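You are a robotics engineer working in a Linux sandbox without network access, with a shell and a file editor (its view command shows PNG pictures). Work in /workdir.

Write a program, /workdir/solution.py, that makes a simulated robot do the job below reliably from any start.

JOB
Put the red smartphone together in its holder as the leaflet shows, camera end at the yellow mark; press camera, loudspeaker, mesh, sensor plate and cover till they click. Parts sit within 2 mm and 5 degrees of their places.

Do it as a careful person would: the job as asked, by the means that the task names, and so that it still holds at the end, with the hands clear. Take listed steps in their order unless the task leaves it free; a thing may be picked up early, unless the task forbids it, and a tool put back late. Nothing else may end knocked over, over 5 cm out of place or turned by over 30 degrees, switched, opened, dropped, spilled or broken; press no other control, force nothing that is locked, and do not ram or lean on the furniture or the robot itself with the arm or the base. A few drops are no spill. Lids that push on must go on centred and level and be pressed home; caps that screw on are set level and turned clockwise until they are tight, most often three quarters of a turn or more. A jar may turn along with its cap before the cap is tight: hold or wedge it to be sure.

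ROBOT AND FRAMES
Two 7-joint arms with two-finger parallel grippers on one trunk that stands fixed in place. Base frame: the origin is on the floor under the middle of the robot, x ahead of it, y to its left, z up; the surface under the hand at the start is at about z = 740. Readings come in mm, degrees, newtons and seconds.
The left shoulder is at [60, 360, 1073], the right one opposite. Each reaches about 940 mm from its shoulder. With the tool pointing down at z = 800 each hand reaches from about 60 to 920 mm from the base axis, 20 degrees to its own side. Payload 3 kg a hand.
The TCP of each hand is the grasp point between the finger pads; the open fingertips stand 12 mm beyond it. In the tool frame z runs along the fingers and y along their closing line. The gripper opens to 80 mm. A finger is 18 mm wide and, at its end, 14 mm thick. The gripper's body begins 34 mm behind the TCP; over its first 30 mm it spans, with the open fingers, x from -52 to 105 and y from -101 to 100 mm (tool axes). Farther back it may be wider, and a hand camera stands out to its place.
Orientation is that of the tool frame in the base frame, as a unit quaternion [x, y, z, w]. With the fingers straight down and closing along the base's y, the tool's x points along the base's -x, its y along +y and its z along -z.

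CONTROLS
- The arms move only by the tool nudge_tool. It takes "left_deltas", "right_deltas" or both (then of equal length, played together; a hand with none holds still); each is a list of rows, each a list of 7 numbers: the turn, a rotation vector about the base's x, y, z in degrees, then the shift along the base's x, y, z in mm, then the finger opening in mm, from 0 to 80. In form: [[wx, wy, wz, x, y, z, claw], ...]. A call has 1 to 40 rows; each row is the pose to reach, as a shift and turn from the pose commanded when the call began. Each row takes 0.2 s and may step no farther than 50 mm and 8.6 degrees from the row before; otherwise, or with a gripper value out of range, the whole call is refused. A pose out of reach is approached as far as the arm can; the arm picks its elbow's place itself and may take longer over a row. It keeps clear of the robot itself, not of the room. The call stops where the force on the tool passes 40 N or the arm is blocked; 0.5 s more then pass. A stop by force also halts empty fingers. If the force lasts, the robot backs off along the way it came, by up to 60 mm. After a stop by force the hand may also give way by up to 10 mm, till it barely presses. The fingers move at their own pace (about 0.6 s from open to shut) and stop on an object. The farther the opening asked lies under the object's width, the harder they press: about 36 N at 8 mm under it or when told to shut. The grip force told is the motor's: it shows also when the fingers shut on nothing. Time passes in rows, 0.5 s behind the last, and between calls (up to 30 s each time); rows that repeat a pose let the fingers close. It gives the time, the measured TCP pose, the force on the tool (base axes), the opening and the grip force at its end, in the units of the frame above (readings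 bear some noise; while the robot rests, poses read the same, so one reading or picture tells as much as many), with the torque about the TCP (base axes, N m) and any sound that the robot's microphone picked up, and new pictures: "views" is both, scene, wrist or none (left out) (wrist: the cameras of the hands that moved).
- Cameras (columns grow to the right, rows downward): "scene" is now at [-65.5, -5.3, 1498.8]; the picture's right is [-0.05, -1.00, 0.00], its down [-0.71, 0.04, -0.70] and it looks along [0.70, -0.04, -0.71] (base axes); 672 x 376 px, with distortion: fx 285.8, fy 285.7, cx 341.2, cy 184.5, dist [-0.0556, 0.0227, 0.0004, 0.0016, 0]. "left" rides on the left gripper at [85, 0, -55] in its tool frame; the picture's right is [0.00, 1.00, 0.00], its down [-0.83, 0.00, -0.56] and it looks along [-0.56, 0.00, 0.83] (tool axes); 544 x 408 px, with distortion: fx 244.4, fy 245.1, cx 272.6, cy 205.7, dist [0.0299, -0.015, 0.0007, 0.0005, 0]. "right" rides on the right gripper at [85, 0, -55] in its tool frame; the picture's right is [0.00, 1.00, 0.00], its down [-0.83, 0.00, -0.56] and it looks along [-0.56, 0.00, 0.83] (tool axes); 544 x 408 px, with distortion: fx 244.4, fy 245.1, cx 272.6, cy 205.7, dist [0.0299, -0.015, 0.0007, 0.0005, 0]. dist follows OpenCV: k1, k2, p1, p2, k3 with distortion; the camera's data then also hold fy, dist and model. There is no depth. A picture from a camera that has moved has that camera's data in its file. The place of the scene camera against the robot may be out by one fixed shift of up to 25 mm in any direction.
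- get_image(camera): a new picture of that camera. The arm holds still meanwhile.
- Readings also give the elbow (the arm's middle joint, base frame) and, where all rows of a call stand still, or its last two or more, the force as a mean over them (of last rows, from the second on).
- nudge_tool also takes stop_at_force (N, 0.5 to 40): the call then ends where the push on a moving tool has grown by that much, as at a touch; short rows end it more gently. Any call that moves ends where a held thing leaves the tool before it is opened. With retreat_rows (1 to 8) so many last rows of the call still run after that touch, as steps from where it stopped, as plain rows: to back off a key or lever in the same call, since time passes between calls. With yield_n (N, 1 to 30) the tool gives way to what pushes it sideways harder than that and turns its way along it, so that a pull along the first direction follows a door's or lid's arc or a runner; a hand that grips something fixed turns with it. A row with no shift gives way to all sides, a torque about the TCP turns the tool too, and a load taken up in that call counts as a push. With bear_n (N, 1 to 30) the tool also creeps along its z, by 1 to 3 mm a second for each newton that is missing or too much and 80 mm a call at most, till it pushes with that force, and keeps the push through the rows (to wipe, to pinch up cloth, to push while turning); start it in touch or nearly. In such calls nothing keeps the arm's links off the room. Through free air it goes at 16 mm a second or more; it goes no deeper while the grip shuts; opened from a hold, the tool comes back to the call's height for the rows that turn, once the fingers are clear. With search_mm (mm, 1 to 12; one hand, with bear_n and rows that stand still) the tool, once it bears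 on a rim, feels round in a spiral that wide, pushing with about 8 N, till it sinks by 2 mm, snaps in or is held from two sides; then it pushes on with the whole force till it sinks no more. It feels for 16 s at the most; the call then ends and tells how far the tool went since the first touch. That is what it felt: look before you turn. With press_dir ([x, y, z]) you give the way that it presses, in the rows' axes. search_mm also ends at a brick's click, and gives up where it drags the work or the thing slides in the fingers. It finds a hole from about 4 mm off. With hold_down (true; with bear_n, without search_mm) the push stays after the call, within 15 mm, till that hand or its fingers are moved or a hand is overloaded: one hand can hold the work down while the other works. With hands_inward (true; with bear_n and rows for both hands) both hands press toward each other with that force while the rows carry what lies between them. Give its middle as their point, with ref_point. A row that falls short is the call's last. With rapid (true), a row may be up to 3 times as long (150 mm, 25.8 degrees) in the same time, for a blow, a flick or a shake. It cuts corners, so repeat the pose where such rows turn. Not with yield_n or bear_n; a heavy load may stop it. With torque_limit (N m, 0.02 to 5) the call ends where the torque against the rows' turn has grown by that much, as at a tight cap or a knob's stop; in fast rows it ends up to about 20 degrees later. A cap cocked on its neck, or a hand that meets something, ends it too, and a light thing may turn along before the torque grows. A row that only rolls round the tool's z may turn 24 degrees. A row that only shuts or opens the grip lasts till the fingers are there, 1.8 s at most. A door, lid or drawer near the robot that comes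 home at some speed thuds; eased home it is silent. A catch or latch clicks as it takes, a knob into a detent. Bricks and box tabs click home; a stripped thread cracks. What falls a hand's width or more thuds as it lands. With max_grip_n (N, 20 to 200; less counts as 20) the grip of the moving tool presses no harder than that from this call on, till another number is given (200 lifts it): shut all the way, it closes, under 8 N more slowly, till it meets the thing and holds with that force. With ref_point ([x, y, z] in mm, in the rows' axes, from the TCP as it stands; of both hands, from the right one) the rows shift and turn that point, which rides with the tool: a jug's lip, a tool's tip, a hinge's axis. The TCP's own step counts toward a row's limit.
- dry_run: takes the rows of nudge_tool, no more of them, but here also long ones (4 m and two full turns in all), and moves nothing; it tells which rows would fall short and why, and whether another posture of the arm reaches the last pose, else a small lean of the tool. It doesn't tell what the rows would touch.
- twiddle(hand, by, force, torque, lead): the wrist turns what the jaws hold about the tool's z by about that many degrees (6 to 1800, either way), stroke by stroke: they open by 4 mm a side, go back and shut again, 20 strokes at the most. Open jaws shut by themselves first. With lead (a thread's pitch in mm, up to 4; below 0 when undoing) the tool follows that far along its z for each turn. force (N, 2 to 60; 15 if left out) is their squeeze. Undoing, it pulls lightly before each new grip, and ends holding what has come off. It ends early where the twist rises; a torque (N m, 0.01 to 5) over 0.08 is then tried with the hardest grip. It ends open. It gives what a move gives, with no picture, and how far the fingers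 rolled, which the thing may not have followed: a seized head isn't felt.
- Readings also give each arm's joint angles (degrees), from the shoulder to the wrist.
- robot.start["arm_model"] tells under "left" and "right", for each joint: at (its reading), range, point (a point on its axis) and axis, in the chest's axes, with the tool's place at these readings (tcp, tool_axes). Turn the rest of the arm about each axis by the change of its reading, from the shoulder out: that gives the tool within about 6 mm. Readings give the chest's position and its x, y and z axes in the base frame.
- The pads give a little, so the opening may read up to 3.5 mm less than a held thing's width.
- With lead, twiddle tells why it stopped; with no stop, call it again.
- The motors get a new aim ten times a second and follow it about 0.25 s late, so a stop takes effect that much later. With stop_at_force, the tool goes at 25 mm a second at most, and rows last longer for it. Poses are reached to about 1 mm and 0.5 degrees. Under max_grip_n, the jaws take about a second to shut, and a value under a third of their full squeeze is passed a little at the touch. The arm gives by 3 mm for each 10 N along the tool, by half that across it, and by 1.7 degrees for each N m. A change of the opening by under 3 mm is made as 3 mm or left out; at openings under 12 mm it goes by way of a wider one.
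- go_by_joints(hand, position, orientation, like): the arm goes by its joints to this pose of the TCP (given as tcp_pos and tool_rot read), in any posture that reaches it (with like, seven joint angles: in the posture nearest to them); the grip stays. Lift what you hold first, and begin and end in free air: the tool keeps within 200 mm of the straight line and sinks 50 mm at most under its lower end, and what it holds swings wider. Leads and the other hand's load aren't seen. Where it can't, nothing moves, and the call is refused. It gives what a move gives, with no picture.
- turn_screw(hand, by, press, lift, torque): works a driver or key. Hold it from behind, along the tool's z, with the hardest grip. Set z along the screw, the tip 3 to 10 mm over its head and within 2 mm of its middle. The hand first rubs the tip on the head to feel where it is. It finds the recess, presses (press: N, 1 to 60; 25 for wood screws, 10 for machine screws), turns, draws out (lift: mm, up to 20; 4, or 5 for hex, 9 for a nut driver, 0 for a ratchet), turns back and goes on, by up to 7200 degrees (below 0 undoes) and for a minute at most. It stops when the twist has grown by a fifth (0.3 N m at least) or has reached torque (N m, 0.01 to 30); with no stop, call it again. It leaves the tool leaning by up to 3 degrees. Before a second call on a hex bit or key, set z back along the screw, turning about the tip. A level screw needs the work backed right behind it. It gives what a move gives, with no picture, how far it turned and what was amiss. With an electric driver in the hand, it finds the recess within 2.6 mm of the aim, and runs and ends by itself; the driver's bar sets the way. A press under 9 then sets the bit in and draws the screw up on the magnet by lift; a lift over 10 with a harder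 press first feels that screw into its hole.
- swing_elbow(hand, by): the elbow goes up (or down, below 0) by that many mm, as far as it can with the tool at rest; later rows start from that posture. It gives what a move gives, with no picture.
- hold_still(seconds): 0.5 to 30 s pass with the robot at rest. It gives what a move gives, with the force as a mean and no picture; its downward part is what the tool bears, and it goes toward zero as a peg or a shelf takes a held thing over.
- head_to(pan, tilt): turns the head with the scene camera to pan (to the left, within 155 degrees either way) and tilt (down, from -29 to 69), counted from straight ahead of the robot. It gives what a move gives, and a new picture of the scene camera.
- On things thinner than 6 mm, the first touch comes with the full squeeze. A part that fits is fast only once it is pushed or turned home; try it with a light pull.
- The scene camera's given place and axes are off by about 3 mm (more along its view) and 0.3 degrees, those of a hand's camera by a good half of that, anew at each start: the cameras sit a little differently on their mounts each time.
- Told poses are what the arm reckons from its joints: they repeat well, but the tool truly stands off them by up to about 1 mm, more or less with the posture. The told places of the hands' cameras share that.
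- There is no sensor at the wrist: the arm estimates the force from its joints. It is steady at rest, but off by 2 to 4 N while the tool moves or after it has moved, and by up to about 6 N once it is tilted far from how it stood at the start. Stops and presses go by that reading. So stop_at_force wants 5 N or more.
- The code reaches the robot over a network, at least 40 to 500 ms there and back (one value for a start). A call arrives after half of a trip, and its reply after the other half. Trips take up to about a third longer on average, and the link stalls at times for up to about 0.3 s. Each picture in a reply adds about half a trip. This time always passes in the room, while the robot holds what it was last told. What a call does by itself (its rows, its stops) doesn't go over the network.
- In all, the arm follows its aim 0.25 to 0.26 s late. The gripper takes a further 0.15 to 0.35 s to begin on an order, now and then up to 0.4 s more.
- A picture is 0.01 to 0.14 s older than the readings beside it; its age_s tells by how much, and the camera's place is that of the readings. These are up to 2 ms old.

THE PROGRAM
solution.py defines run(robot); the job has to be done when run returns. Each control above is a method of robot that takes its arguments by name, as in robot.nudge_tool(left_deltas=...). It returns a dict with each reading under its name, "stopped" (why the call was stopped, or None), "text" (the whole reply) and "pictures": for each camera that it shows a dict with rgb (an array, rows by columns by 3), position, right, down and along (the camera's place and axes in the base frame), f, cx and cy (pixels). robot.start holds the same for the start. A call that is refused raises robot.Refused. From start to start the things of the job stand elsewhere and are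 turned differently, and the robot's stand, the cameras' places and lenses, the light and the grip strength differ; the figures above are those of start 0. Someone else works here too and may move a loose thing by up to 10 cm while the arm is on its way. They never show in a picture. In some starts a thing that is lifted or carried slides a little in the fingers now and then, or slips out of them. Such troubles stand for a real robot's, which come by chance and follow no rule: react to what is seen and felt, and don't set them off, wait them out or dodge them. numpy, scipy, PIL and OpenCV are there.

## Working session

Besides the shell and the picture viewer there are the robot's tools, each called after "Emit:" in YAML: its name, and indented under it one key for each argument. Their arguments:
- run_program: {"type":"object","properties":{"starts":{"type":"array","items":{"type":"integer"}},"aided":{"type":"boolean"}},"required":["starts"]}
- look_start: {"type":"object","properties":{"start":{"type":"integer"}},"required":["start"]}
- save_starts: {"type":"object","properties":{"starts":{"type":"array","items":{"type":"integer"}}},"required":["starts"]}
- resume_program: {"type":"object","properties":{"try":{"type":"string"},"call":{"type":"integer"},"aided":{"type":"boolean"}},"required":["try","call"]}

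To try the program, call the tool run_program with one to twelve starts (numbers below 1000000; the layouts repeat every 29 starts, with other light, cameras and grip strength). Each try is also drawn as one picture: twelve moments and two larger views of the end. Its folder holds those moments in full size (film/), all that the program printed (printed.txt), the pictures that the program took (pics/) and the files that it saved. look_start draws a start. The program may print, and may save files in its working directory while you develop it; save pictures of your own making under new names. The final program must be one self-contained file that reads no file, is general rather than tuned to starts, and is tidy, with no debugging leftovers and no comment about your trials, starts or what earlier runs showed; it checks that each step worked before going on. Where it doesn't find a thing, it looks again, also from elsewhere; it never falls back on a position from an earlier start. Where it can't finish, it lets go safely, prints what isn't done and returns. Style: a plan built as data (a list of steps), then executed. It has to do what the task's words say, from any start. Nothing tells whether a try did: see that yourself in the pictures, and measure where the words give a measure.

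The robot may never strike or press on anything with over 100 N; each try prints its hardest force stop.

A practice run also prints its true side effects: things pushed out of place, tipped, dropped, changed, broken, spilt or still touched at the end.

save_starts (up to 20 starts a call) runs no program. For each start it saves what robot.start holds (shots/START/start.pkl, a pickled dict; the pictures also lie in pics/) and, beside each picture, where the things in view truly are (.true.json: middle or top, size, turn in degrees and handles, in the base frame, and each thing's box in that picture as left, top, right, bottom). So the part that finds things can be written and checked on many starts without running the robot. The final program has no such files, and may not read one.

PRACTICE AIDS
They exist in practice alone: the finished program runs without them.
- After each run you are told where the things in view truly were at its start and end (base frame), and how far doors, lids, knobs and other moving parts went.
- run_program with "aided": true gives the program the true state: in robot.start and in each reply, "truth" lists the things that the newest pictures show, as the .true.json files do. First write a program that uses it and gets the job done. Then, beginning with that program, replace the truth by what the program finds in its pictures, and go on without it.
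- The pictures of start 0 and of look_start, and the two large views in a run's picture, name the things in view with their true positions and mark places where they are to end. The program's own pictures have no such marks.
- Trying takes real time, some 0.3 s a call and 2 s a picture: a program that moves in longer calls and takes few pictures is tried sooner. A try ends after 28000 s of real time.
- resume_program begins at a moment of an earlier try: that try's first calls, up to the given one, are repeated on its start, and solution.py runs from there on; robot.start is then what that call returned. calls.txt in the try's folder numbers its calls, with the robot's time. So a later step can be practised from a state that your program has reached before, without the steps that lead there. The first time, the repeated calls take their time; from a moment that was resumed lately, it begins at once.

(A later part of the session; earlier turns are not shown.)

View /workdir/m.png

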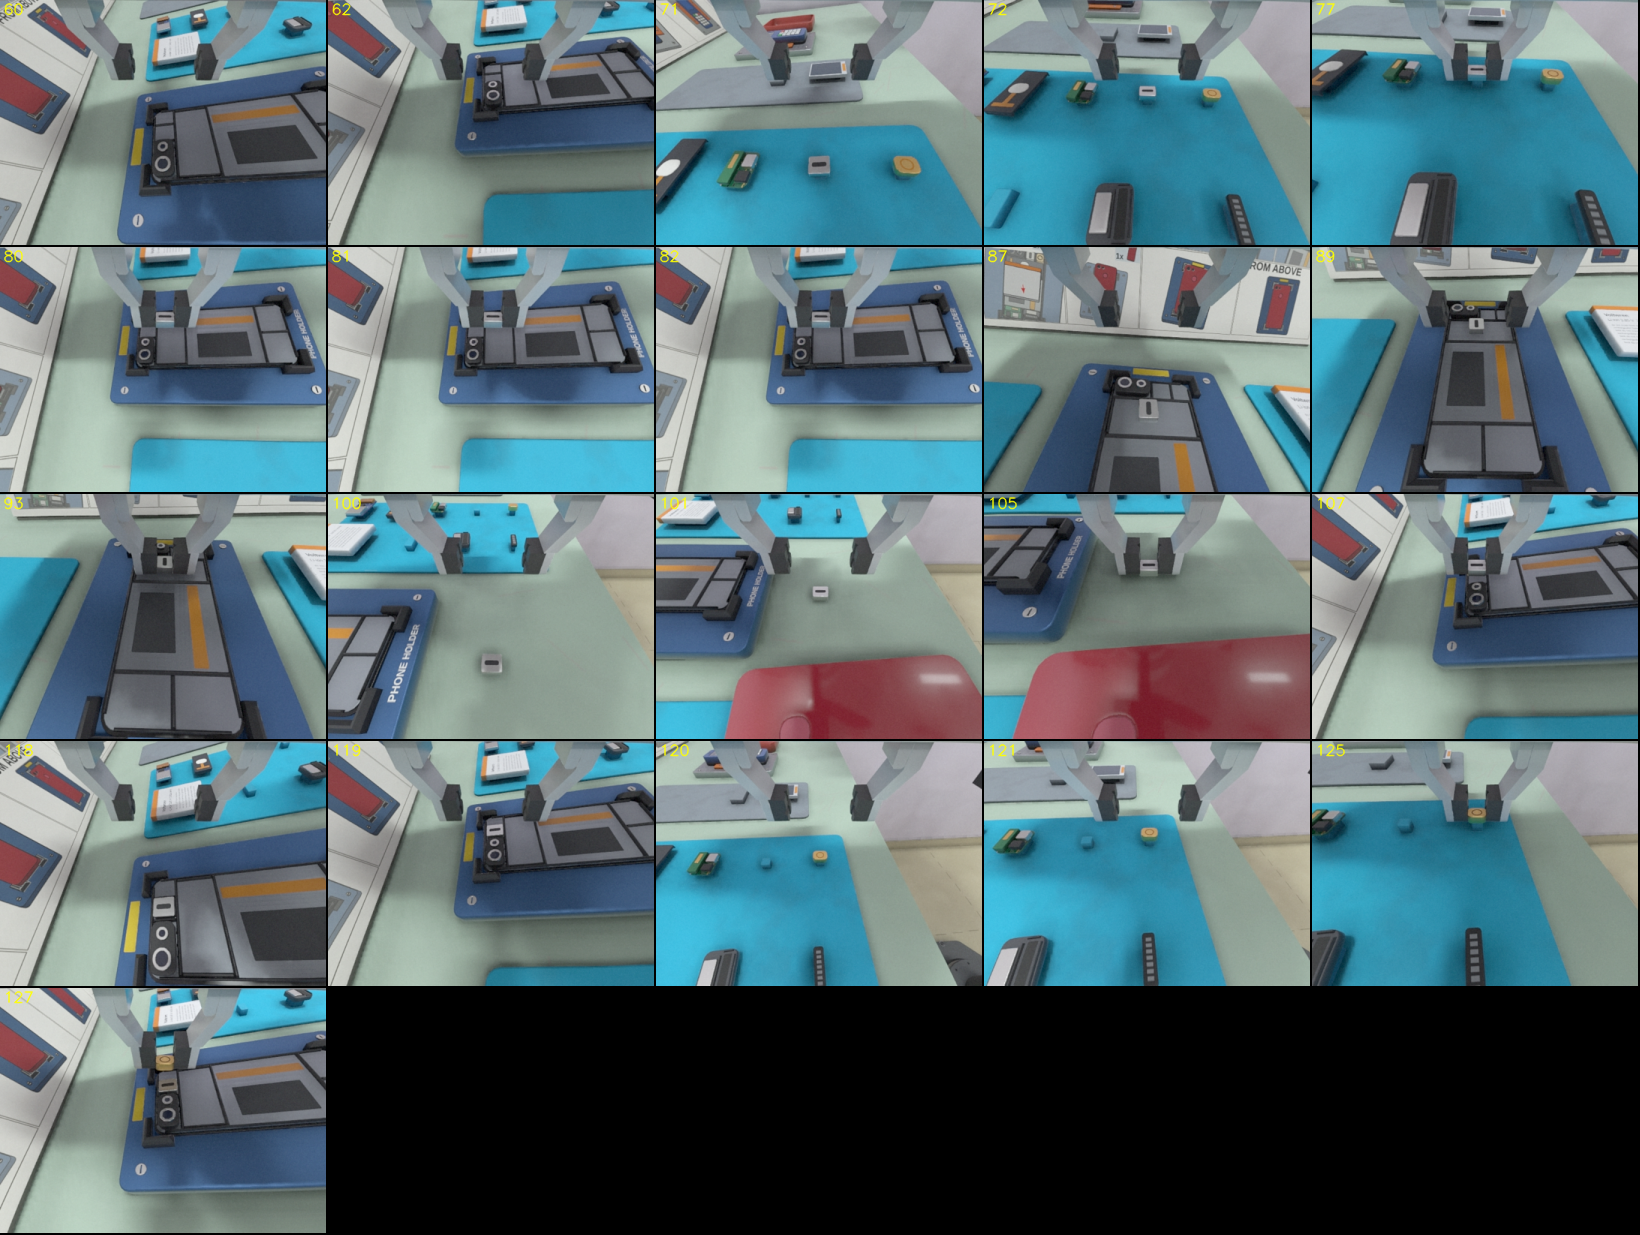

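```bash
cd /workdir && ls && wc -l src/* && cat fin.py && cat src/e_job.py
```

```text
Ml.npy
Mr.npy
a1.py
after.txt
aside.py
base.py
before.txt
cases.py
chk.py
chk119.py
dev.py
devhooks.py
e1.py
e2.py
e3.py
e4.py
f.sh
fin.py
g.sh
geo.py
h.sh
holders.pkl
k.sh
lay.py
m.png
m2.png
mk.sh
mont.py
old
p1.py
p10.py
p11.py
p12.py
p13.py
p2.py
p3.py
p4.py
p5.py
p6.py
p7.py
p8.py
p9.py
pics
r1.pkl
r2.pkl
runs
shots
show.py
side.pkl
solution.py
src
st.py
st2.py
start0
sub.py
t1.py
t10.py
t11.py
t12.py
t13.py
t14.py
t15.py
t16.py
t17.py
t18.py
t19.py
t2.py
t20.py
t21.py
t22.py
t23.py
t24.py
t25.py
t26.py
t27.py
t28.py
t29.py
t3.py
t30.py
t31.py
t32.py
t33.py
t34.py
t35.py
t36.py
t37.py
t38.py
t39.py
t4.py
t40.py
t41.py
t42.py
t43.py
t44.py
t45.py
t46.py
t5.py
t6.py
t7.py
t8.py
t9.py
tab.py
top.py
v1.py
v119.py
v2.py
v3.py
v4.py
v5.py
vs.py
x1.py
x2.py
x3.py
x4.py
x5.py
x6.py
x7.py
x8.py
xc.py
xd.py
xf.py
xg.py
xh.py
xp.py
  249 src/a_head.py
  234 src/b1_vision.py
   82 src/b2_spot.py
  196 src/c_arm.py
  135 src/d_plan.py
  698 src/e_job.py
 1594 total
import glob,re,ast,sys
s=''.join(open(f).read() for f in sorted(glob.glob('/workdir/src/[a-e]*.py')))
s=s.replace("def say(*words):\n    pass\n\n\n","")
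s=''.join(l for l in s.splitlines(True) if not re.search(r'(^\s*|: )say\(',l))
s=re.sub(r'\n+(# -{20})',r'\n\n\n\1',s)
tree=ast.parse(s)
open(sys.argv[1] if len(sys.argv)>1 else '/workdir/solution.py','w').write(s)
for n,l in enumerate(s.split('\n'),1):
    if len(l)>120: print('long',n,len(l),l.strip()[:60])
names=[n.id for n in ast.walk(tree) if isinstance(n,ast.Name) and isinstance(n.ctx,ast.Load)]+[n.attr for n in ast.walk(tree) if isinstance(n,ast.Attribute) and isinstance(n.ctx,ast.Load)]
for n in ast.walk(tree):
    if isinstance(n,(ast.FunctionDef,ast.ClassDef)) and n.name not in names and n.name not in('run','__init__'): print('unused def',n.name)
    if isinstance(n,ast.Attribute) and isinstance(n.ctx,ast.Store) and n.attr not in names: print('unused attr',n.attr)
    if isinstance(n,ast.alias) and (n.asname or n.name) not in names: print('unused import',n.name)
    if isinstance(n,ast.FunctionDef):
        used={m.id for m in ast.walk(n) if isinstance(m,ast.Name) and isinstance(m.ctx,ast.Load)}
        for v in {m.id for m in ast.walk(n) if isinstance(m,ast.Name) and isinstance(m.ctx,ast.Store)}|{a.arg for a in n.args.args}:
            if v not in used and v not in('_','self'): print('unused local',n.name,v)
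for n in tree.body:
    if isinstance(n,ast.Assign):
        for m in ast.walk(n.targets[0]):
            if isinstance(m,ast.Name) and m.id not in names: print('unused const',m.id)
print(len(s.split('\n')),'lines')


# ---------------------------------------------------------------- the job

def say(*words):
    pass


class Job:
    """The arms, and what has been seen of the things on the bench."""

    def __init__(self, robot):
        self.robot = robot
        self.sounds = []            # of the part's catch: it snaps as it takes and pops as it lets go
        self.arms = [Arm(robot, side, self.sounds) for side in ('left', 'right')]
        self.arm = self.arms[0]     # the arm at work; the other one is parked
        self.holder = None          # the pose of the holder, and of the phone in it
        self.seated = set()         # the steps that are done
        self.upset = set()          # the steps whose part has had a mishap
        self.first_shots = []       # the bench as it was laid out
        self.sightings = {}         # for each step its part's likely places in the last survey
        self.last_seen = {}
        self.stands = {}            # the blocks on which the parts were laid out
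        self.firm_stands = set()    # those of them that were measured closely
        self.failed = []            # moves that did not work on the part as it lies

    # ------------------------------------------------------------ moving

    def park(self, arm):
        self.travel(arm, arm.rest, height=TABLE + 70)
        if arm.wound_up():
            arm.unwind()

    def by_turns(self):
        return sorted(self.arms, key=lambda arm: arm is not self.arm)

    def travel(self, arm, tips, opening=None, height=None, **options):
        """Up, over and down; a wide turn is made well away from the leaflet."""
        if arm is not self.arm:
            self.park(self.arm)
            self.arm = arm
        way, stations = gap_between(arm.aim, tips), [arm.aim, tips]
        turning = np.linalg.norm(way[3:]) > 30
        if turning:
            back = self.holder[:3, 1]
            stations[1:1] = [arm.drawn_in(move(-back * max(0, (pose[:3, 3] - self.holder[:3, 3]) @ back - 40)) @ pose)
                             for pose in stations]
        height = height or (TRAVEL if turning or np.linalg.norm(way[:3]) > 80 else HOVER)
        span = max(arm.gap, opening or 0)
        arm.go(*[arm.clear(pose, span, height) for pose in stations], tips, opening=opening, **options)

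    def look(self, arm, tips, **options):
        self.travel(arm, tips, views='wrist', **options)
        return arm.shot()

    def overhead(self, arm, tips, model, pose, opening):
        """The hand, turned as at tips, with its camera over a thing; it leans toward the shoulder where it must."""
        turn = move(turn=turn_of(tips))
        ahead = 65 - np.abs(pose[:3, :3].T @ tips[:3, 0]) @ model.size / 2
        home = np.cross([0, 0, 1], arm.shoulder - pose[:3, 3])
        for lean in range(0, 36, 3):
            view = move(pose[:3, 3], lean * home / np.linalg.norm(home)) @ turn @ move((ahead, 0, 24))
            view = arm.clear(view, opening, HOVER + 4)
            if arm.reaches(view):
                return view
        return arm.clear(raised(tips, 40), opening, HOVER)

    # ------------------------------------------------------------ the holder and the phone in it

    def find_holder(self):
        model, height = MODELS['holder'], TABLE + HOLDER_TOP
        pictures = self.robot.start['pictures']
        for pan in (0, 25, -25, None):
            shot = Shot(pictures['scene'], told_camera(pictures['scene']))
            for lead in spot([(shot, (680, 0))], model, height, 330):
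                if lead.score > 0.2 and self.confirm_holder(lead.pose):
                    return
            if pan is not None:
                self.park(self.arm)
                pictures = self.robot.head_to(pan=pan, tilt=45)['pictures']
        raise Impasse('the holder was not found')

    def confirm_holder(self, guess):
        model = MODELS['holder']
        arm = min(self.arms, key=lambda arm: np.linalg.norm(arm.shoulder - guess[:3, 3]))
        shot = self.look(arm, arm.drawn_in(level(guess[:3, 3] + (-60, 0, 130))))
        near = spot([(shot, guess[:2, 3])], model, guess[2, 3], 50, detail=3)
        if near[0].score < 0.25:
            return False
        ends = [fit([shot], model, near[0].pose @ level((0, 0, 0), flip), [5, 5, 0, 0, 0, 5], blurs=ROUGH)
                for flip in (0, 180)]
        say('holder', near[0].score, [(desc(end.pose), round(end.score, 2)) for end in ends])
        self.holder = max(ends, key=lambda end: end.score).pose
        return True

    def calibrate(self, arm):
        """Set the hand camera right by its own fingers, then measure the holder with it."""
        shots = [self.look(arm, level(self.holder[:3, 3] + (-back, 0.3 * arm.shoulder[1], 133)), opening=80)
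                 for back in (130, 60)]
        self.see_phone(arm.calibrate(shots), [])

    def over_holder(self, pose, margin=0):
        return bool((np.abs(carry(inv(self.holder), pose[:3, 3])[:2]) < MODELS['holder'].size[:2] / 2 + margin).all())

    def seat(self, step):
        return self.holder @ move(step.seat)

    def on_bench(self, pose):
        place = carry(inv(self.holder), pose[:3, 3])[:2]
        return bool(((BENCH[0] < place) & (place < BENCH[1])).all())

    def overhang(self, model, pose):
        """How much nearer than 20 mm a part would come to an edge of the bench."""
        points = carry(inv(self.holder) @ pose, underside(model))[:, :2]
        return max(0, 20 - (points - BENCH[0]).min(), 20 - (BENCH[1] - points).min())

    def at_seat(self, step, thing):
        off = gap_between(self.seat(step), thing.pose)
        return not thing.model.roll and np.abs(off[:3]).max() < 4 and abs(off[5]) < 12

    def sits(self, step, thing):
        """Whether the part is down in its place; two fruitless moves leave less of a margin to the task's limits."""
        shift, turn = (1.4, 3.5) if len(self.failed) < 2 else (1.8, 4.7)
        off = gap_between(self.seat(step), thing.pose)
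        proud = off[2] + edge_lift(*thing).sum()
        if self.at_seat(step, thing): say('  SITS?', off, 'proud', round(proud, 2))
        return (self.at_seat(step, thing) and np.abs(off[:2]).max() < shift and abs(off[5]) < turn
                and proud < (2.8 if step.clicks else 1.45))

    def phone(self):
        """The holder and what has been put into it, lowest first."""
        return [Thing(MODELS['holder'], self.holder)] + [
            Thing(MODELS[step.part], self.seat(step)) for step in PLAN if step in self.seated]

    def phone_pose(self, shots, in_front):
        """The phone as these pictures show it; where it is missing or hidden, its holder stands for it."""
        holder, *parts = self.phone()
        if parts and not any(model is MODELS[COVER.part] for model, _ in in_front):
            model, behind, before = assembled(frozenset(self.seated)), [holder], in_front
        else:
            model, behind, before = holder.model, [], parts + in_front
        return fit(shots, model, self.holder, [2, 2, 1, 0, 0, 2], behind, before, blurs=QUICK).pose

    def see_phone(self, shots, in_front):
        self.holder = self.phone_pose(shots, in_front)
        say('  phone', 0, desc(self.holder))

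    # ------------------------------------------------------------ finding a part

    def loose(self, but=None):
        """The parts that still lie about, where they were sighted."""
        return [Thing(MODELS[step.part], self.sightings[step][0])
                for step in PLAN if step is not but and step not in self.seated and self.sightings[step]]

    def survey(self, turn=0):
        """Picture the bench from a raster of places, each turn from other ones, and look for all loose parts."""
        shift_x, shift_y, height, lean = [(0, 0, 133, 0), (-60, 60, 100, -15), (50, -50, 110, 0)][turn % 3]
        views = []
        for arm in self.by_turns():
            for x, y in ((90, -130), (230, -130), (230, 0), (90, 0)):
                place = (-np.sign(arm.shoulder[1]) * (x + shift_x), y + shift_y, height)
                tips = arm.drawn_in(self.holder @ level(place, 90) @ move(turn=(0, lean, 0)))
                if arm.reaches(tips):
                    views.append((self.look(arm, tips, opening=80), carry(tips, (15, 0, -height))))
        leads = []
        for step in (step for step in PLAN if step not in self.seated):
            model, height = MODELS[step.part], TABLE + PLINTH_TOP * (step is not COVER)
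            spotted = spot(views, model, height, 120 + model.size[1] / 2)
            for pose, score, shot in spotted:
                if score > max(0.2, 0.6 * spotted[0].score) and self.on_bench(pose):
                    pose, score = fit([shot], model, pose, [3, 3, 0, 0, 0, 8], blurs=ROUGH[2:-1])
                    leads += [(score - 0.3 * self.over_holder(pose), step, pose)] * int(score > 0.2)
        self.sightings = {step: [] for step in PLAN}
        for _, step, pose in sorted(leads, key=lambda lead: -lead[0]):
            taken = self.sightings[step] + [thing.pose for thing in self.loose(but=COVER)]
            if all(np.linalg.norm(pose[:2, 3] - other[:2, 3]) > 15 for other in taken):
                self.sightings[step].append(pose)
                if len(self.sightings[step]) < 3: say('  sighted', step.part, desc(pose)[[0, 1, 5]].round(), round(_, 2))
        return [shot for shot, _ in views]

    def get_to_know_bench(self):
        self.first_shots = self.survey()
        for step, poses in self.sightings.items():
            if poses:
                self.last_seen[step] = Thing(MODELS[step.part], poses[0])
            if poses and step is not COVER:
                self.stands[step] = Box(poses[0], 0.8 * MODELS[step.part].size[:2] + 4)

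    def changes(self, step, shots):
        """Places where something new has turned up since the first survey, the plainest first."""
        found = []
        for shot in shots:
            earlier = min(self.first_shots, key=lambda other: np.linalg.norm(other.camera - shot.camera))
            for lead in surprises(shot, earlier, self.phone() + self.loose(step), TABLE + 5):
                ray = shot.camera[:3, 3] - lead.pose[:3, 3]
                higher = move(ray / ray[2] * HOLDER_TOP) @ lead.pose
                found.append(Fit(higher, 0.7 * lead.score) if self.over_holder(higher) else lead)
        places = []
        for pose, _ in sorted(found, key=lambda lead: -lead.score):
            if self.on_bench(pose) and all(np.linalg.norm(pose[:2, 3] - other[:2, 3]) > 20 for other in places):
                places.append(level(pose[:3, 3], yaw_of(self.holder)))
                say('  change', desc(pose)[:3].round(), round(_, 2))
        return places

    def leads(self, step):
        """How a part may lie, the likeliest first; the bench is pictured anew when the guesses run out."""
        if step in self.last_seen:
            yield self.last_seen[step]
        self.upset.add(step)
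        for turn in range(4):
            changes, sightings = self.changes(step, self.survey(turn)), self.sightings[step]
            for pose in changes[:1] + sightings[:1] + changes[1:6] + sightings[1:turn + 2] + [self.seat(step)]:
                yield Thing(MODELS[step.part], pose)

    def find(self, step):
        """The part as it lies; a small one has many look-alikes, so at first it has to match well."""
        for misses, guess in enumerate(self.leads(step)):
            say('lead', desc(guess.pose), 0)
            least = max(0.28, 0.42 - 0.005 * misses) if guess.model.small else 0.2
            if (thing := self.examine(step, self.facing(*guess), least)):
                self.last_seen[step] = thing
                return thing
        raise Impasse(f'the {step.part} was not found')

    def scenery(self, step, shot, place):
        """The known things round a place, lowest first; a lost part must not be mistaken for one of them."""
        things = self.phone() if self.over_holder(place, 40) else []
        for model, pose in self.loose(step) if step in self.upset else ():
            if np.linalg.norm(pose[:2, 3] - place[:2, 3]) < 25 + model.size.max() / 2:
                found = fit([shot], model, pose, [3, 3, 3, 0, 0, 6], blurs=ROUGH)
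                things += [Thing(model, found.pose)] * int(found.score > 0.35)
        return things

    def postures(self, step):
        """The part's model; after a mishap a small part may also lie on its back or on its side."""
< truncated lines 391-567 >
...yield cost + 0.5 * tipped, Grip(arm, tips, way.width + 5, way, hinge)
            return
        for room in (7, 2.5):
            opening = min(80, round(way.width / np.cos(askew) + FINGER_WIDTH * np.tan(askew) + 2 * room))
            points = carry(tips, hand_points(opening, room))
            lift = max(obstacles.lift(points, ground), -way.width * np.sin(np.radians(tipped)))
            depth = bite(model, thing.pose @ swung(way), raised(tips, lift), way.across)
            risk = (6 - obstacles.clearance(points + (0, 0, lift))) ** 2 + 300 * max(0, 1.75 - depth) + 3 * max(0, lift)
            if depth > 1:
                taken = way._replace(hold=inv(squared) @ raised(tips, lift))
                yield cost + 2 * tipped + 5 * (room < 7) + risk, Grip(arm, raised(tips, lift), opening, taken, hinge)

    # ------------------------------------------------------------ handling

    def in_hand(self, step, arm, shot, behind):
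        """Measure the part in the fingers; they centre it and square it, but it may ride up or tip between them."""
        model, held = arm.load
        spread = [0.2, 0, 1.5, 2, 0, 0] if step.across else [0, 0.2, 1.5, 0, 2, 0]
        found = fit([shot], model, shot.tips @ held, spread, behind, held=True)
        if step.across and found.score < 0.45:  # a wide part's perspective tells whether it has slid along the pads
            start = best_of([shot], model, lengthwise(shot.tips @ held), behind, held=True)
            slid = fit([shot], model, start, [0.2, 3, 1.5, 2, 0, 0], behind, held=True)
            found = slid if slid.score > found.score + 0.12 else found
        say('  held', gap_between(shot.tips @ held, found.pose), round(found.score, 2))
        arm.load = Thing(model, inv(shot.tips) @ found.pose)

    def pick(self, step, thing, grip):
        arm, tips, way = grip.arm, grip.tips, grip.way
        self.failed.append(tips)
        self.travel(arm, arm.clear(tips, grip.opening, HOVER), opening=grip.opening, rest=2)
        if not arm.settle(tips, (0.7, 0.7, 0.3)):
            say('  held up', gap_between(arm.tips, tips), bite(thing.model, thing.pose @ swung(way), arm.tips, way.across))
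            if bite(thing.model, thing.pose @ swung(way), arm.tips, way.across) < 1.2:
                raise Trouble('the fingers did not get down beside it')
            arm.go(raised(arm.tips, 0.3))
        miss = gap_between(arm.tips, tips)
        say('  at grip', arm.side, desc(way.hold), way.swing, round(grip.opening), grip.hinge, miss)
        arm.grip(0, max_grip_n=20, views='wrist')
        say('  gap', arm.gap)
        if not 0.8 * way.width - 2 < arm.gap < way.width + 2:
            raise Trouble(f'the fingers closed to {arm.gap:.1f} mm on it')
        arm.load = Thing(thing.model, move((miss[0], 0, miss[2]), (0, miss[4], 0)) @ inv(way.hold))
        if grip.hinge is not None and not thing.model.roll:
            self.in_hand(step, arm, arm.shot(), self.phone() if self.over_holder(thing.pose) else [])
        arm.go(raised(arm.aim, 6), step=3)
        self.begin_afresh()

    def let_go(self, step, arm, room=5):
        """Open, wider if the fingers still press on something, and rise."""
        if arm.load:
            place = arm.tips @ arm.load.pose
            self.last_seen[step] = Thing(arm.load.model, flattened(place, min(place[2, 3], TABLE + 15) - 1))
        for _ in range(3):
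            arm.grip(arm.gap + room)
            if arm.squeeze < 4:
                break
        arm.load = None
        arm.go(arm.clear(raised(arm.aim, 6), arm.gap, HOVER), step=10)

    def set_down(self, step, arm):
        """Lower whatever the fingers hold till it is borne, and let go."""
        if arm.load:
            with suppress(Trouble):
                if tilt_of(arm.aim) > 45:
                    arm.go(flattened(arm.aim))
                if arm.gap > 2 and arm.squeeze > 4:
                    arm.play(arm.line(arm.aim, raised(arm.aim, TABLE - arm.aim[2, 3]), 2.0), stop_at_force=6)
        self.let_go(step, arm, 10)

    def place(self, step, grip):
        arm, model = grip.arm, MODELS[step.part]

        def goal():
            """Fingers that reach deeper than planned let the part go from higher up."""
            lowest = carry(inv(arm.load.pose), [(a * LOWEST_EDGE, 0, 0) for a in SIDES])[:, 2].min()
            tips = self.seat(step) @ hinged(model, grip.hinge) @ inv(arm.load.pose)
            return raised(tips, max(0, step.height - lowest))

        gap = arm.gap
        shot = self.look(arm, raised(goal(), 11 if model.size[1] > 100 else 7))
        if abs(arm.gap - gap) > 2:
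            raise Trouble('it slipped in the fingers')
        self.see_phone([shot], [(model, shot.tips @ arm.load.pose)])
        self.in_hand(step, arm, shot, self.phone())
        self.see_phone([shot], [(model, shot.tips @ arm.load.pose)])
        if arm.settle(raised(goal(), 3.5), (0.3, 0.3, 0.6)):
            arm.settle(raised(goal(), 0.5), (0.3, 0.3, 0.6))
        say('  placed', arm.reply['stopped'], gap_between(self.seat(step) @ hinged(model, grip.hinge), arm.tips @ arm.load.pose))
        self.let_go(step, arm, 14 if step.across else 5)
        self.last_seen[step] = Thing(model, self.seat(step))

    def lay_aside(self, step, arm, lean=0):
        """Lay a part on an empty stand or on a free spot of the bench, where it can be taken with a better grip."""
        model, held = arm.load
        empty = [self.stands[other] for other in PLAN
                 if other in self.firm_stands and (other is step or other in self.seated) and step not in self.upset]
        places = [stand.pose for stand in empty if (stand.size > np.minimum(model.size[:2] + 8, (40, 90))).all()]
        places += [self.holder @ move((x, y, -HOLDER_TOP)) for x, y in SPARE_PLACES]
        for place, turn in product(places, (0, 180, 90, -90)):
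            place = place @ level((0, 0, -model.foot), turn)
            goal = arm.clear(place @ inv(held) @ move(turn=(0, lean, 0)), arm.gap, place[2, 3] + model.foot)
            hand, part = carry(goal, hand_points(round(arm.gap) + 14)), carry(raised(place, 3), underside(model))
            if self.overhang(model, place) or not arm.reaches(goal) or self.awkwardness(arm, goal) > 20:
                continue
            if self.obstacles(step, place).clearance(np.vstack([hand, part])) > 5:
                if lean or self.pinch(step, self.facing(model, place), 0.7 * DETOUR):
                    break
        else:
            raise Trouble('there is no place to lay it down')
        say('  aside', desc(place))
        self.travel(arm, raised(goal, 8))
        self.set_down(step, arm)

    def hand_over(self, step, giver):
        """Right an overturned part: the other hand takes it from the opposite side."""
        taker = next(arm for arm in self.arms if arm is not giver)
        model, held = giver.load
        middle, side = carry(held, (0, 0, model.size[2] / 2)), np.sign(giver.shoulder[1])
        offer = move(MEETING, (-90 * side, 0, 0))
        accept = offer @ move((2 * middle[0], 0, middle[2] + 4), (180, 0, 0))
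        giver.go(giver.clear(giver.aim, giver.gap, TRAVEL), move(MEETING + (0, 60 * side, 0)), offer)
        approach = [move(MEETING - (0, 150 * side, 0)), accept @ move((0, 0, 40))]
        taker.go(*approach, opening=giver.gap + 20)
        taker.go(accept, step=5, stop_at_force=12)
        taker.grip(0, max_grip_n=20)
        say('  handed', giver.gap, taker.gap)
        if abs(taker.gap - giver.gap) > 3:
            taker.grip(giver.gap + 20)
            taker.go(*reversed(approach), taker.rest)
            raise Trouble('the other hand did not get hold of it')
        giver.grip(giver.gap + 20)
        giver.load, taker.load = None, Thing(MODELS[step.part], inv(accept) @ offer @ held @ model.upright)
        giver.go(offer @ move((0, 0, 60)))
        self.travel(taker, move(MEETING))

    def touch_down(self, grip):
        self.travel(grip.arm, raised(grip.tips, 10), opening=0, rest=3)
        grip.arm.go(raised(grip.tips, 3))

    def stroke(self, step, thing, shift, turn=0):
        """Draw a part along under a fingertip; False if higher things leave the fingers no way for that."""
        obstacles = self.obstacles(step, thing.pose)
        for grip in self.pokes(thing):
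            points = carry(grip.tips, hand_points(0))
            if all(obstacles.lift(points + share * shift, TABLE) < 0.5 for share in np.linspace(0, 1, 5)):
                break
        else:
            return False
        say('  stroke', grip.arm.side, shift, desc(inv(thing.pose) @ grip.tips))
        arm = grip.arm
        self.failed.append(move(shift))
        self.touch_down(grip)
        goal = level(arm.aim[:3, 3] + shift, turn) @ move(turn=turn_of(arm.aim))
        arm.play([arm.aim] * 4 + arm.line(arm.aim, goal, 4), bear_n=6, press_dir=[0, 0, -1], stop_at_force=22)
        say('  stroked', arm.reply['stopped'], gap_between(goal, arm.tips))
        arm.go(raised(arm.tips, 15), step=8)
        return True

    def coax(self, step, thing):
        """Stroke a part that rides on the rim of its pocket to the pocket's middle and a little beyond."""
        seat = self.seat(step)
        self.last_seen[step] = Thing(thing.model, seat)
        shift, turn = (seat - thing.pose)[:3, 3] * (1.5, 1.5, 0), wrap(yaw_of(seat) - yaw_of(thing.pose))
        return self.stroke(step, Thing(thing.model, raised(thing.pose, max(0, (seat - thing.pose)[2, 3]))), shift, turn)

    def drag(self, step, thing):
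        """Stroke a part toward a place where it can be gripped."""
        model, pose = thing
        obstacles, points = self.obstacles(step, pose), carry(pose, underside(model)) + (0, 0, 1)
        flat, room = flattened(pose, points[:, 2].min() - 1 - model.foot), min(0.5, obstacles.clearance(points))
        for length, turn in product((10, 25, 45, 80), (0, -30, 30, -60, 60, -90, 90, -135, 135, 180)):
            shift = carry(level((0, 0, 0), heading(-pose[:3, 3]) + turn), (length, 0, 0))
            swept = np.vstack([points + share * shift for share in (0.25, 0.5, 0.75, 1)])
            goal = Thing(model, move(shift) @ flat)
            tried = any(np.linalg.norm(1.3 * shift - other[:3, 3]) < 1 for other in self.failed)
            astray = self.overhang(model, move(1.3 * shift) @ flat) > self.overhang(model, flat)
            if not tried and not astray and obstacles.clearance(swept) >= room and self.pinch(step, goal):
                if self.stroke(step, thing, 1.3 * shift):
                    self.last_seen[step] = goal
                    return
        del self.last_seen[step]
        raise Trouble('the fingers cannot get at it')

    def press(self, step):
        """Press on the part with shut fingers till it clicks, and again if it pops up as they lift."""
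        if not (grip := next(self.pokes(Thing(MODELS[step.part], self.seat(step))), None)):
            raise Impasse(f'the {step.part} is too far away to be pressed')
        arm = grip.arm
        for _ in range(4):
            self.touch_down(grip)
            for force in (22, 30):
                arm.play([arm.aim] * 10, bear_n=force, press_dir=[0, 0, -1])
                say('  pressed', force, self.sounds, gap_between(grip.tips, arm.tips))
                if self.clicked():
                    break
            arm.play(arm.line(arm.aim, raised(arm.aim, 22), 6))     # the first half of this only takes the load off
            arm.go(raised(grip.tips, 12), step=8, rest=2)
            say('  lifted', self.sounds)
            if self.clicked() or not self.sounds:
                return

    # ------------------------------------------------------------ the steps

    def look_over(self):
        """See that the parts which merely lie in the frame are still in their places."""
        for step in PLAN:
            if step.part in LOOSE_UNDER_COVER:
                self.seated.remove(step)
                self.last_seen[step] = Thing(MODELS[step.part], self.seat(step))
                self.do(step)

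    def attempt(self, step):
        """Look at the part and do the next thing that it needs; True once it is in its place."""
        thing = self.find(step)
        if self.sits(step, thing) or (step.clicks and self.clicked() and self.at_seat(step, thing)):
            if step.clicks:
                self.press(step)
            if not step.clicks or self.clicked():
                return True
        if self.at_seat(step, thing) and step not in (FRAME, COVER):    # stroking and a new grip take turns
            hemmed_in = self.seated.intersection(PLAN[PLAN.index(step):])
            if (hemmed_in or len(self.failed) % 2 == step.clicks) and self.coax(step, thing):
                return False
        if not (grip := self.pinch(step, Thing(thing.model, steadied(*thing)))):
            self.drag(step, thing)
            return False
        self.pick(step, thing, grip)
        if grip.hinge is None or (step is COVER and self.over_holder(thing.pose)):
            self.lay_aside(step, grip.arm)
        elif thing.model.roll == 90:
            self.lay_aside(step, grip.arm, TOPPLE - lean_and_yaw(grip.way.hold)[0][1])
        elif thing.model.roll == 180:
            self.hand_over(step, grip.arm)
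            self.lay_aside(step, self.arm)
        else:
            self.place(step, grip)
        return False

    def clicked(self):
        return bool(self.sounds) and self.sounds[-1] != 'pop'

    def begin_afresh(self):
        self.failed.clear()
        self.sounds.clear()

    def do(self, step):
        self.begin_afresh()
        mishaps = 0
        for _ in range(TRIES):
            try:
                if self.arm.wound_up():
                    self.park(self.arm)
                if mishaps > 1:     # something may have been moved
                    self.survey()
                    mishaps = 0
                if self.attempt(step):
                    self.seated.add(step)
                    return
            except Trouble as trouble:
                print(f'{step.part}: {trouble}; trying again')
                self.upset.add(step)
                mishaps += 1
                for arm in self.arms:
                    if arm.load or arm is self.arm:
                        with suppress(Trouble):
                            self.set_down(step, arm)
        raise Impasse(f'the {step.part} could not be seated')


def run(robot):
    job = Job(robot)
    try:
        for arm in job.arms:
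            arm.go(arm.rest)
        job.find_holder()
        for arm in job.arms:
            job.calibrate(arm)
        job.get_to_know_bench()
        for step in PLAN:
            if step is COVER:
                job.look_over()
            job.do(step)
            print(f'{step.part}: in its place')
    except (Trouble, Impasse) as reason:
        print(f"Stopped: {reason}. Not done: {', '.join(step.part for step in PLAN if step not in job.seated)}.")
    with suppress(Trouble):
        job.park(job.arm)
```

```bash
cd /workdir && sed -n 225,415p src/e_job.py
```

```text
    def scenery(self, step, shot, place):
        """The known things round a place, lowest first; a lost part must not be mistaken for one of them."""
        things = self.phone() if self.over_holder(place, 40) else []
        for model, pose in self.loose(step) if step in self.upset else ():
            if np.linalg.norm(pose[:2, 3] - place[:2, 3]) < 25 + model.size.max() / 2:
                found = fit([shot], model, pose, [3, 3, 3, 0, 0, 6], blurs=ROUGH)
                things += [Thing(model, found.pose)] * int(found.score > 0.35)
        return things

    def postures(self, step):
        """The part's model; after a mishap a small part may also lie on its back or on its side."""
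        model = MODELS[step.part]
        return [model, model.rolled(180), model.rolled(90)] if step in self.upset and model.small else [model]

    def recognise(self, step, shot, guess):
        """The posture and pose that best suit the picture near the guess, and their score."""
        found, behind = [(0, None)], self.scenery(step, shot, guess.pose)

        def consider(model, start, spread):
            pose, score = fit([shot], model, start, spread, behind, blurs=ROUGH)
            say('  spot', model.roll, desc(pose), round(score, 2))
            astray = max(0, np.linalg.norm(pose[:2, 3] - guess.pose[:2, 3]) - 25)
            buried = self.over_holder(pose, -2) and pose[2, 3] < self.holder[2, 3] - 9
            found.append((score - 0.02 * bool(model.roll) - 0.002 * astray - 0.2 * buried, Thing(model, pose)))

        def best():
            return max(found, key=lambda one: one[0])

        consider(*guess, [3, 3, 0, 4, 4, 8])
        if 0 < best()[0] < 0.7:     # a row of slots also matches a slot or two off
            model, pose = best()[1]
            nearby = [pose @ move((x, 0, 0)) for x in (-4.8, -2.4, 2.4, 4.8)]
            consider(model, best_of([shot], model, nearby, behind), [3, 3, 0, 4, 4, 8])
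        for n, height in enumerate((guess.pose[2, 3], TABLE + MAT_TOP, TABLE + 17)):
            if best()[0] > 0.55 and (n > 0 or self.at_seat(step, guess)):
                break
            wide = n > 0 and step in self.upset and guess.model.small   # it may have bounced away
            for model in self.postures(step):
                leads = spot([(shot, guess.pose[:2, 3])], model, height, 60 if wide else 25, detail=2, count=1 + wide)
                starts = [lead.pose for lead in leads]
                if n == 0 and model is not guess.model:     # it may have rolled over where it was put
                    starts.append(guess.pose @ level((0, 0, 0), 90 * (abs(model.size[1] - guess.model.size[1]) > 0.1)))
                for start, flip in product(starts, (0,) if model.symmetric else (0, 180)):
                    consider(model, start @ level((0, 0, 0), flip), [3, 3, 3, 6, 6, 8])
        if step in self.upset and best()[0] < 0.55:     # it may lean on something
            upright = sorted((one for one in found[1:] if not one[1].model.roll), key=lambda one: -one[0])
            for (_, (model, pose)), lean in product(upright[:2], ((22, 0), (-22, 0), (0, 22), (0, -22))):
                consider(model, flattened(pose) @ move(turn=(*lean, 0)), [3, 3, 3, 8, 8, 8])
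        return best()

    def facing(self, model, pose):
        """The part; of a symmetric one's two poses, the one that is turned more like its seat."""
        backward = model.symmetric and abs(wrap(yaw_of(pose) - yaw_of(self.holder))) > 100
        return Thing(model, pose @ level((0, 0, 0), 180 * backward))

    def examine(self, step, thing, least):
        """Measure a part from above and from the side, with the hand that is to take it; None if it is not there."""
        if not (grip := self.choose(step, thing)):
            return None
        above = seen = None
        for _ in range(3):
            arm, tips, wide = grip.arm, grip.tips, min(80, (grip.way.width if grip.way else 50) + 30)
            shot = self.look(arm, self.overhead(arm, tips, *thing, wide), opening=wide)
            if self.over_holder(thing.pose):
                self.see_phone([shot], [thing])
            score, found = self.recognise(step, shot, Thing(thing.model, flattened(thing.pose)))
            say('  above', arm.side, found and found.model.roll, found and desc(found.pose), round(score, 2))
            if score < least - 0.07:
                break
            above, seen = shot, found
            tips = move(seen.pose[:3, 3] - thing.pose[:3, 3]) @ tips
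            thing = self.facing(seen.model, flattened(seen.pose, thing.pose[2, 3]))
            better = self.choose(step, thing) or grip
            if better.arm is arm and (np.abs(gap_between(grip.tips, better.tips))[[0, 1, 5]] < (12, 12, 25)).all():
                break
            grip = better
        if not seen:
            return None
        beside = self.look(arm, arm.drawn_in(arm.clear(move((0, 0, -40)) @ tips, wide, HOVER)))
        score, (model, pose) = self.triangulate(step, [above, beside], seen)
        say('  both', model.roll, desc(pose), round(score, 2), 'lift', edge_lift(model, pose).round(2))
        if score < least:
            return None
        thing = self.facing(model, pose)
        if self.at_seat(step, thing):
            return thing
        thing = Thing(model, steadied(*thing))
        on_stand = tilt_of(thing.pose) < 1 and abs(pose[2, 3] - TABLE - PLINTH_TOP) < 3 and not self.over_holder(pose)
        if on_stand and step is not COVER and step not in self.firm_stands | self.upset:
            # A thin part that is taken too high flips over, so the stand's known height sets a limit.
            thing = Thing(model, flattened(thing.pose, min(pose[2, 3], TABLE + PLINTH_TOP + 0.8)))
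            self.stands[step] = Box(thing.pose, 0.8 * model.size[:2])
            self.firm_stands.add(step)
        return thing

    def triangulate(self, step, shots, thing):
        """The pose that suits both pictures, from one that suits the first, and its score."""
        model, pose = thing
        if self.over_holder(pose, 40):
            self.see_phone(shots, [thing])
        if self.over_holder(pose):      # the two pictures have to agree on the phone
            shots = [shot.moved(self.holder @ inv(self.phone_pose([shot], [thing]))) for shot in shots]
        above, beside = shots
        behind = self.scenery(step, above, pose)
        top = carry(pose, (0, 0, model.size[2]))
        ray, starts = top - above.camera[:3, 3], [pose]
        if model.roll == 90:    # only the view from the side tells which way it faces
            starts += [level(top - (0, 0, model.size[2]), yaw_of(pose) + flip) for flip in (0, 180)]
        depths = [move(ray / ray[2] * (height - start[2, 3])) @ start
                  for start in starts for height in np.arange(TABLE, TABLE + 28, 1.5)]
        pose, score = fit(shots, model, best_of([beside], model, depths, behind), [2, 2, 2, 8, 8, 5], behind)
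        if not model.small and score < 0.6:     # the ends of a large part can catch on the wrong edges
            start = best_of(shots, model, lengthwise(flattened(pose)), behind)
            other = fit(shots, model, start, [2, 2, 2, 8, 8, 5], behind)
            pose, score = other if other.score > score else (pose, score)
        found = [(score, Thing(model, pose))]
        for other, flip in product(self.postures(step)[:2] if model.roll != 90 else (), (0, 180)):
            if other is not model or (flip and not model.symmetric):
                start = pose @ level((0, 0, 0), flip + 90 * (abs(other.size[0] - model.size[0]) > 0.1))
                turned = fit(shots, other, start, [1, 1, 0, 0, 0, 0], behind, blurs=(0.8, 0))
                say('  turned', other.roll, flip, round(turned.score, 3), 'was', round(score, 3))
                found.append((turned.score, Thing(other, turned.pose)))
        return max(found, key=lambda one: one[0])

    # ------------------------------------------------------------ choosing a grip

    def obstacles(self, step, pose):
        """What the fingers could meet near a part."""
        boxes = [Box(place @ box.pose, box.size) for model, place in self.phone() for box in model.boxes]
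        boxes += [Box(raised(place, model.top + MAT_TOP), model.size[:2] + 4) for model, place in self.loose(step)]
        boxes += [stand for stand in self.stands.values() if np.linalg.norm(stand.pose[:3, 3] - pose[:3, 3]) > 5]
        return Obstacles(boxes)

    def awkwardness(self, arm, tips):
        """A cost for a hand that turns its camera away from the robot, comes near the leaflet or is not at work."""
        points = carry(inv(self.holder) @ tips, hand_points(80))
        beyond = max(0, (points[:, 1] - 0.5 * points[:, 2]).max() - BACK_OF_BENCH)
        turned = abs(wrap(yaw_of(tips) - heading(tips[:3, 3] - arm.shoulder)))
        return 0.5 * beyond + turned / 30 + 3 * (arm is not self.arm)

    def choose(self, step, thing):
        """A grip on the part or, where there is none, a fingertip on its top."""
        return self.pinch(step, thing) or next(self.pokes(thing), None)

    def pokes(self, thing):
        """The ways in which shut fingers reach the top of a part, the most upright first."""
        point = carry(thing.pose, (0, 0, thing.model.top))
        for turn, aside, leans in product((0, 90, -90, 180), (0, -4, 4, -8, 8), ((0, -8, -15), range(20, 41, 5))):
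            for arm, lean in product(self.by_turns(), leans):
                tips = (level(point, yaw_of(self.holder) + turn + (-90 if lean > 0 else 90)) @ move(turn=(0, lean, 0))
                        @ move((-LOWEST_EDGE * np.sign(lean), aside, 0)))
                if arm.reaches(tips) and self.awkwardness(arm, tips) < 20:
                    yield Grip(arm, tips, 0, None, None)

    def pinch(self, step, thing, limit=np.inf):
        """The cheapest grip that is free of obstacles and within reach, at best at the part's seat too."""
        (model, pose), best = thing, None
        obstacles, lowest = self.obstacles(step, pose), carry(pose, underside(model))[:, 2].min()
        stances = [pose] + [flattened(pose, lowest - model.foot)] * int(tilt_of(pose) > 4)  # the hand may stay level
        for way, arm, stance in product(ways_to_hold(step, model), self.arms, stances):
            if way.cost >= limit:
                break
            if way.direct and stance is not pose:
                continue
            for cost, grip in self.grips(step, thing, way, arm, stance, obstacles, min(lowest, TABLE + MAT_TOP + 1)):
                if cost < limit and all(np.abs(gap_between(grip.tips, other)).max() > 3 for other in self.failed):
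                    best, limit = grip, cost
        return best

    def grips(self, step, thing, way, arm, stance, obstacles, ground):
        """One way of holding a part, with a wide and a narrow opening, each with its cost."""
        model, squared = thing.model, stance @ swung(way)
        planned = way.direct and not way.swing and self.at_seat(step, thing)    # the plan has left room for this grip

        def least_hinge(place, start):
            angles = [0] if way.across or model.roll else range(start, 11, 2)
            return next((angle for angle in angles if arm.reaches(place @ hinged(model, angle) @ way.hold)), None)

        if (tipped := least_hinge(squared, step.hinge * planned)) is None:
            return
        if way.swing and obstacles.clearance(carry(raised(squared, 2), underside(model))) < 0:
            return
        squared = squared @ hinged(model, tipped)
        tips, askew = squared @ way.hold, np.radians(abs(way.swing))
        hinge = None if not way.direct else 0 if model.roll else least_hinge(self.seat(step), step.hinge)
        cost = way.cost + self.awkwardness(arm, tips) + (DETOUR * way.direct if hinge is None else 0.7 * hinge)
        if planned:
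            yield cost + 0.5 * tipped, Grip(arm, tips, way.width + 5, way, hinge)
            return
        for room in (7, 2.5):
            opening = min(80, round(way.width / np.cos(askew) + FINGER_WIDTH * np.tan(askew) + 2 * room))
```

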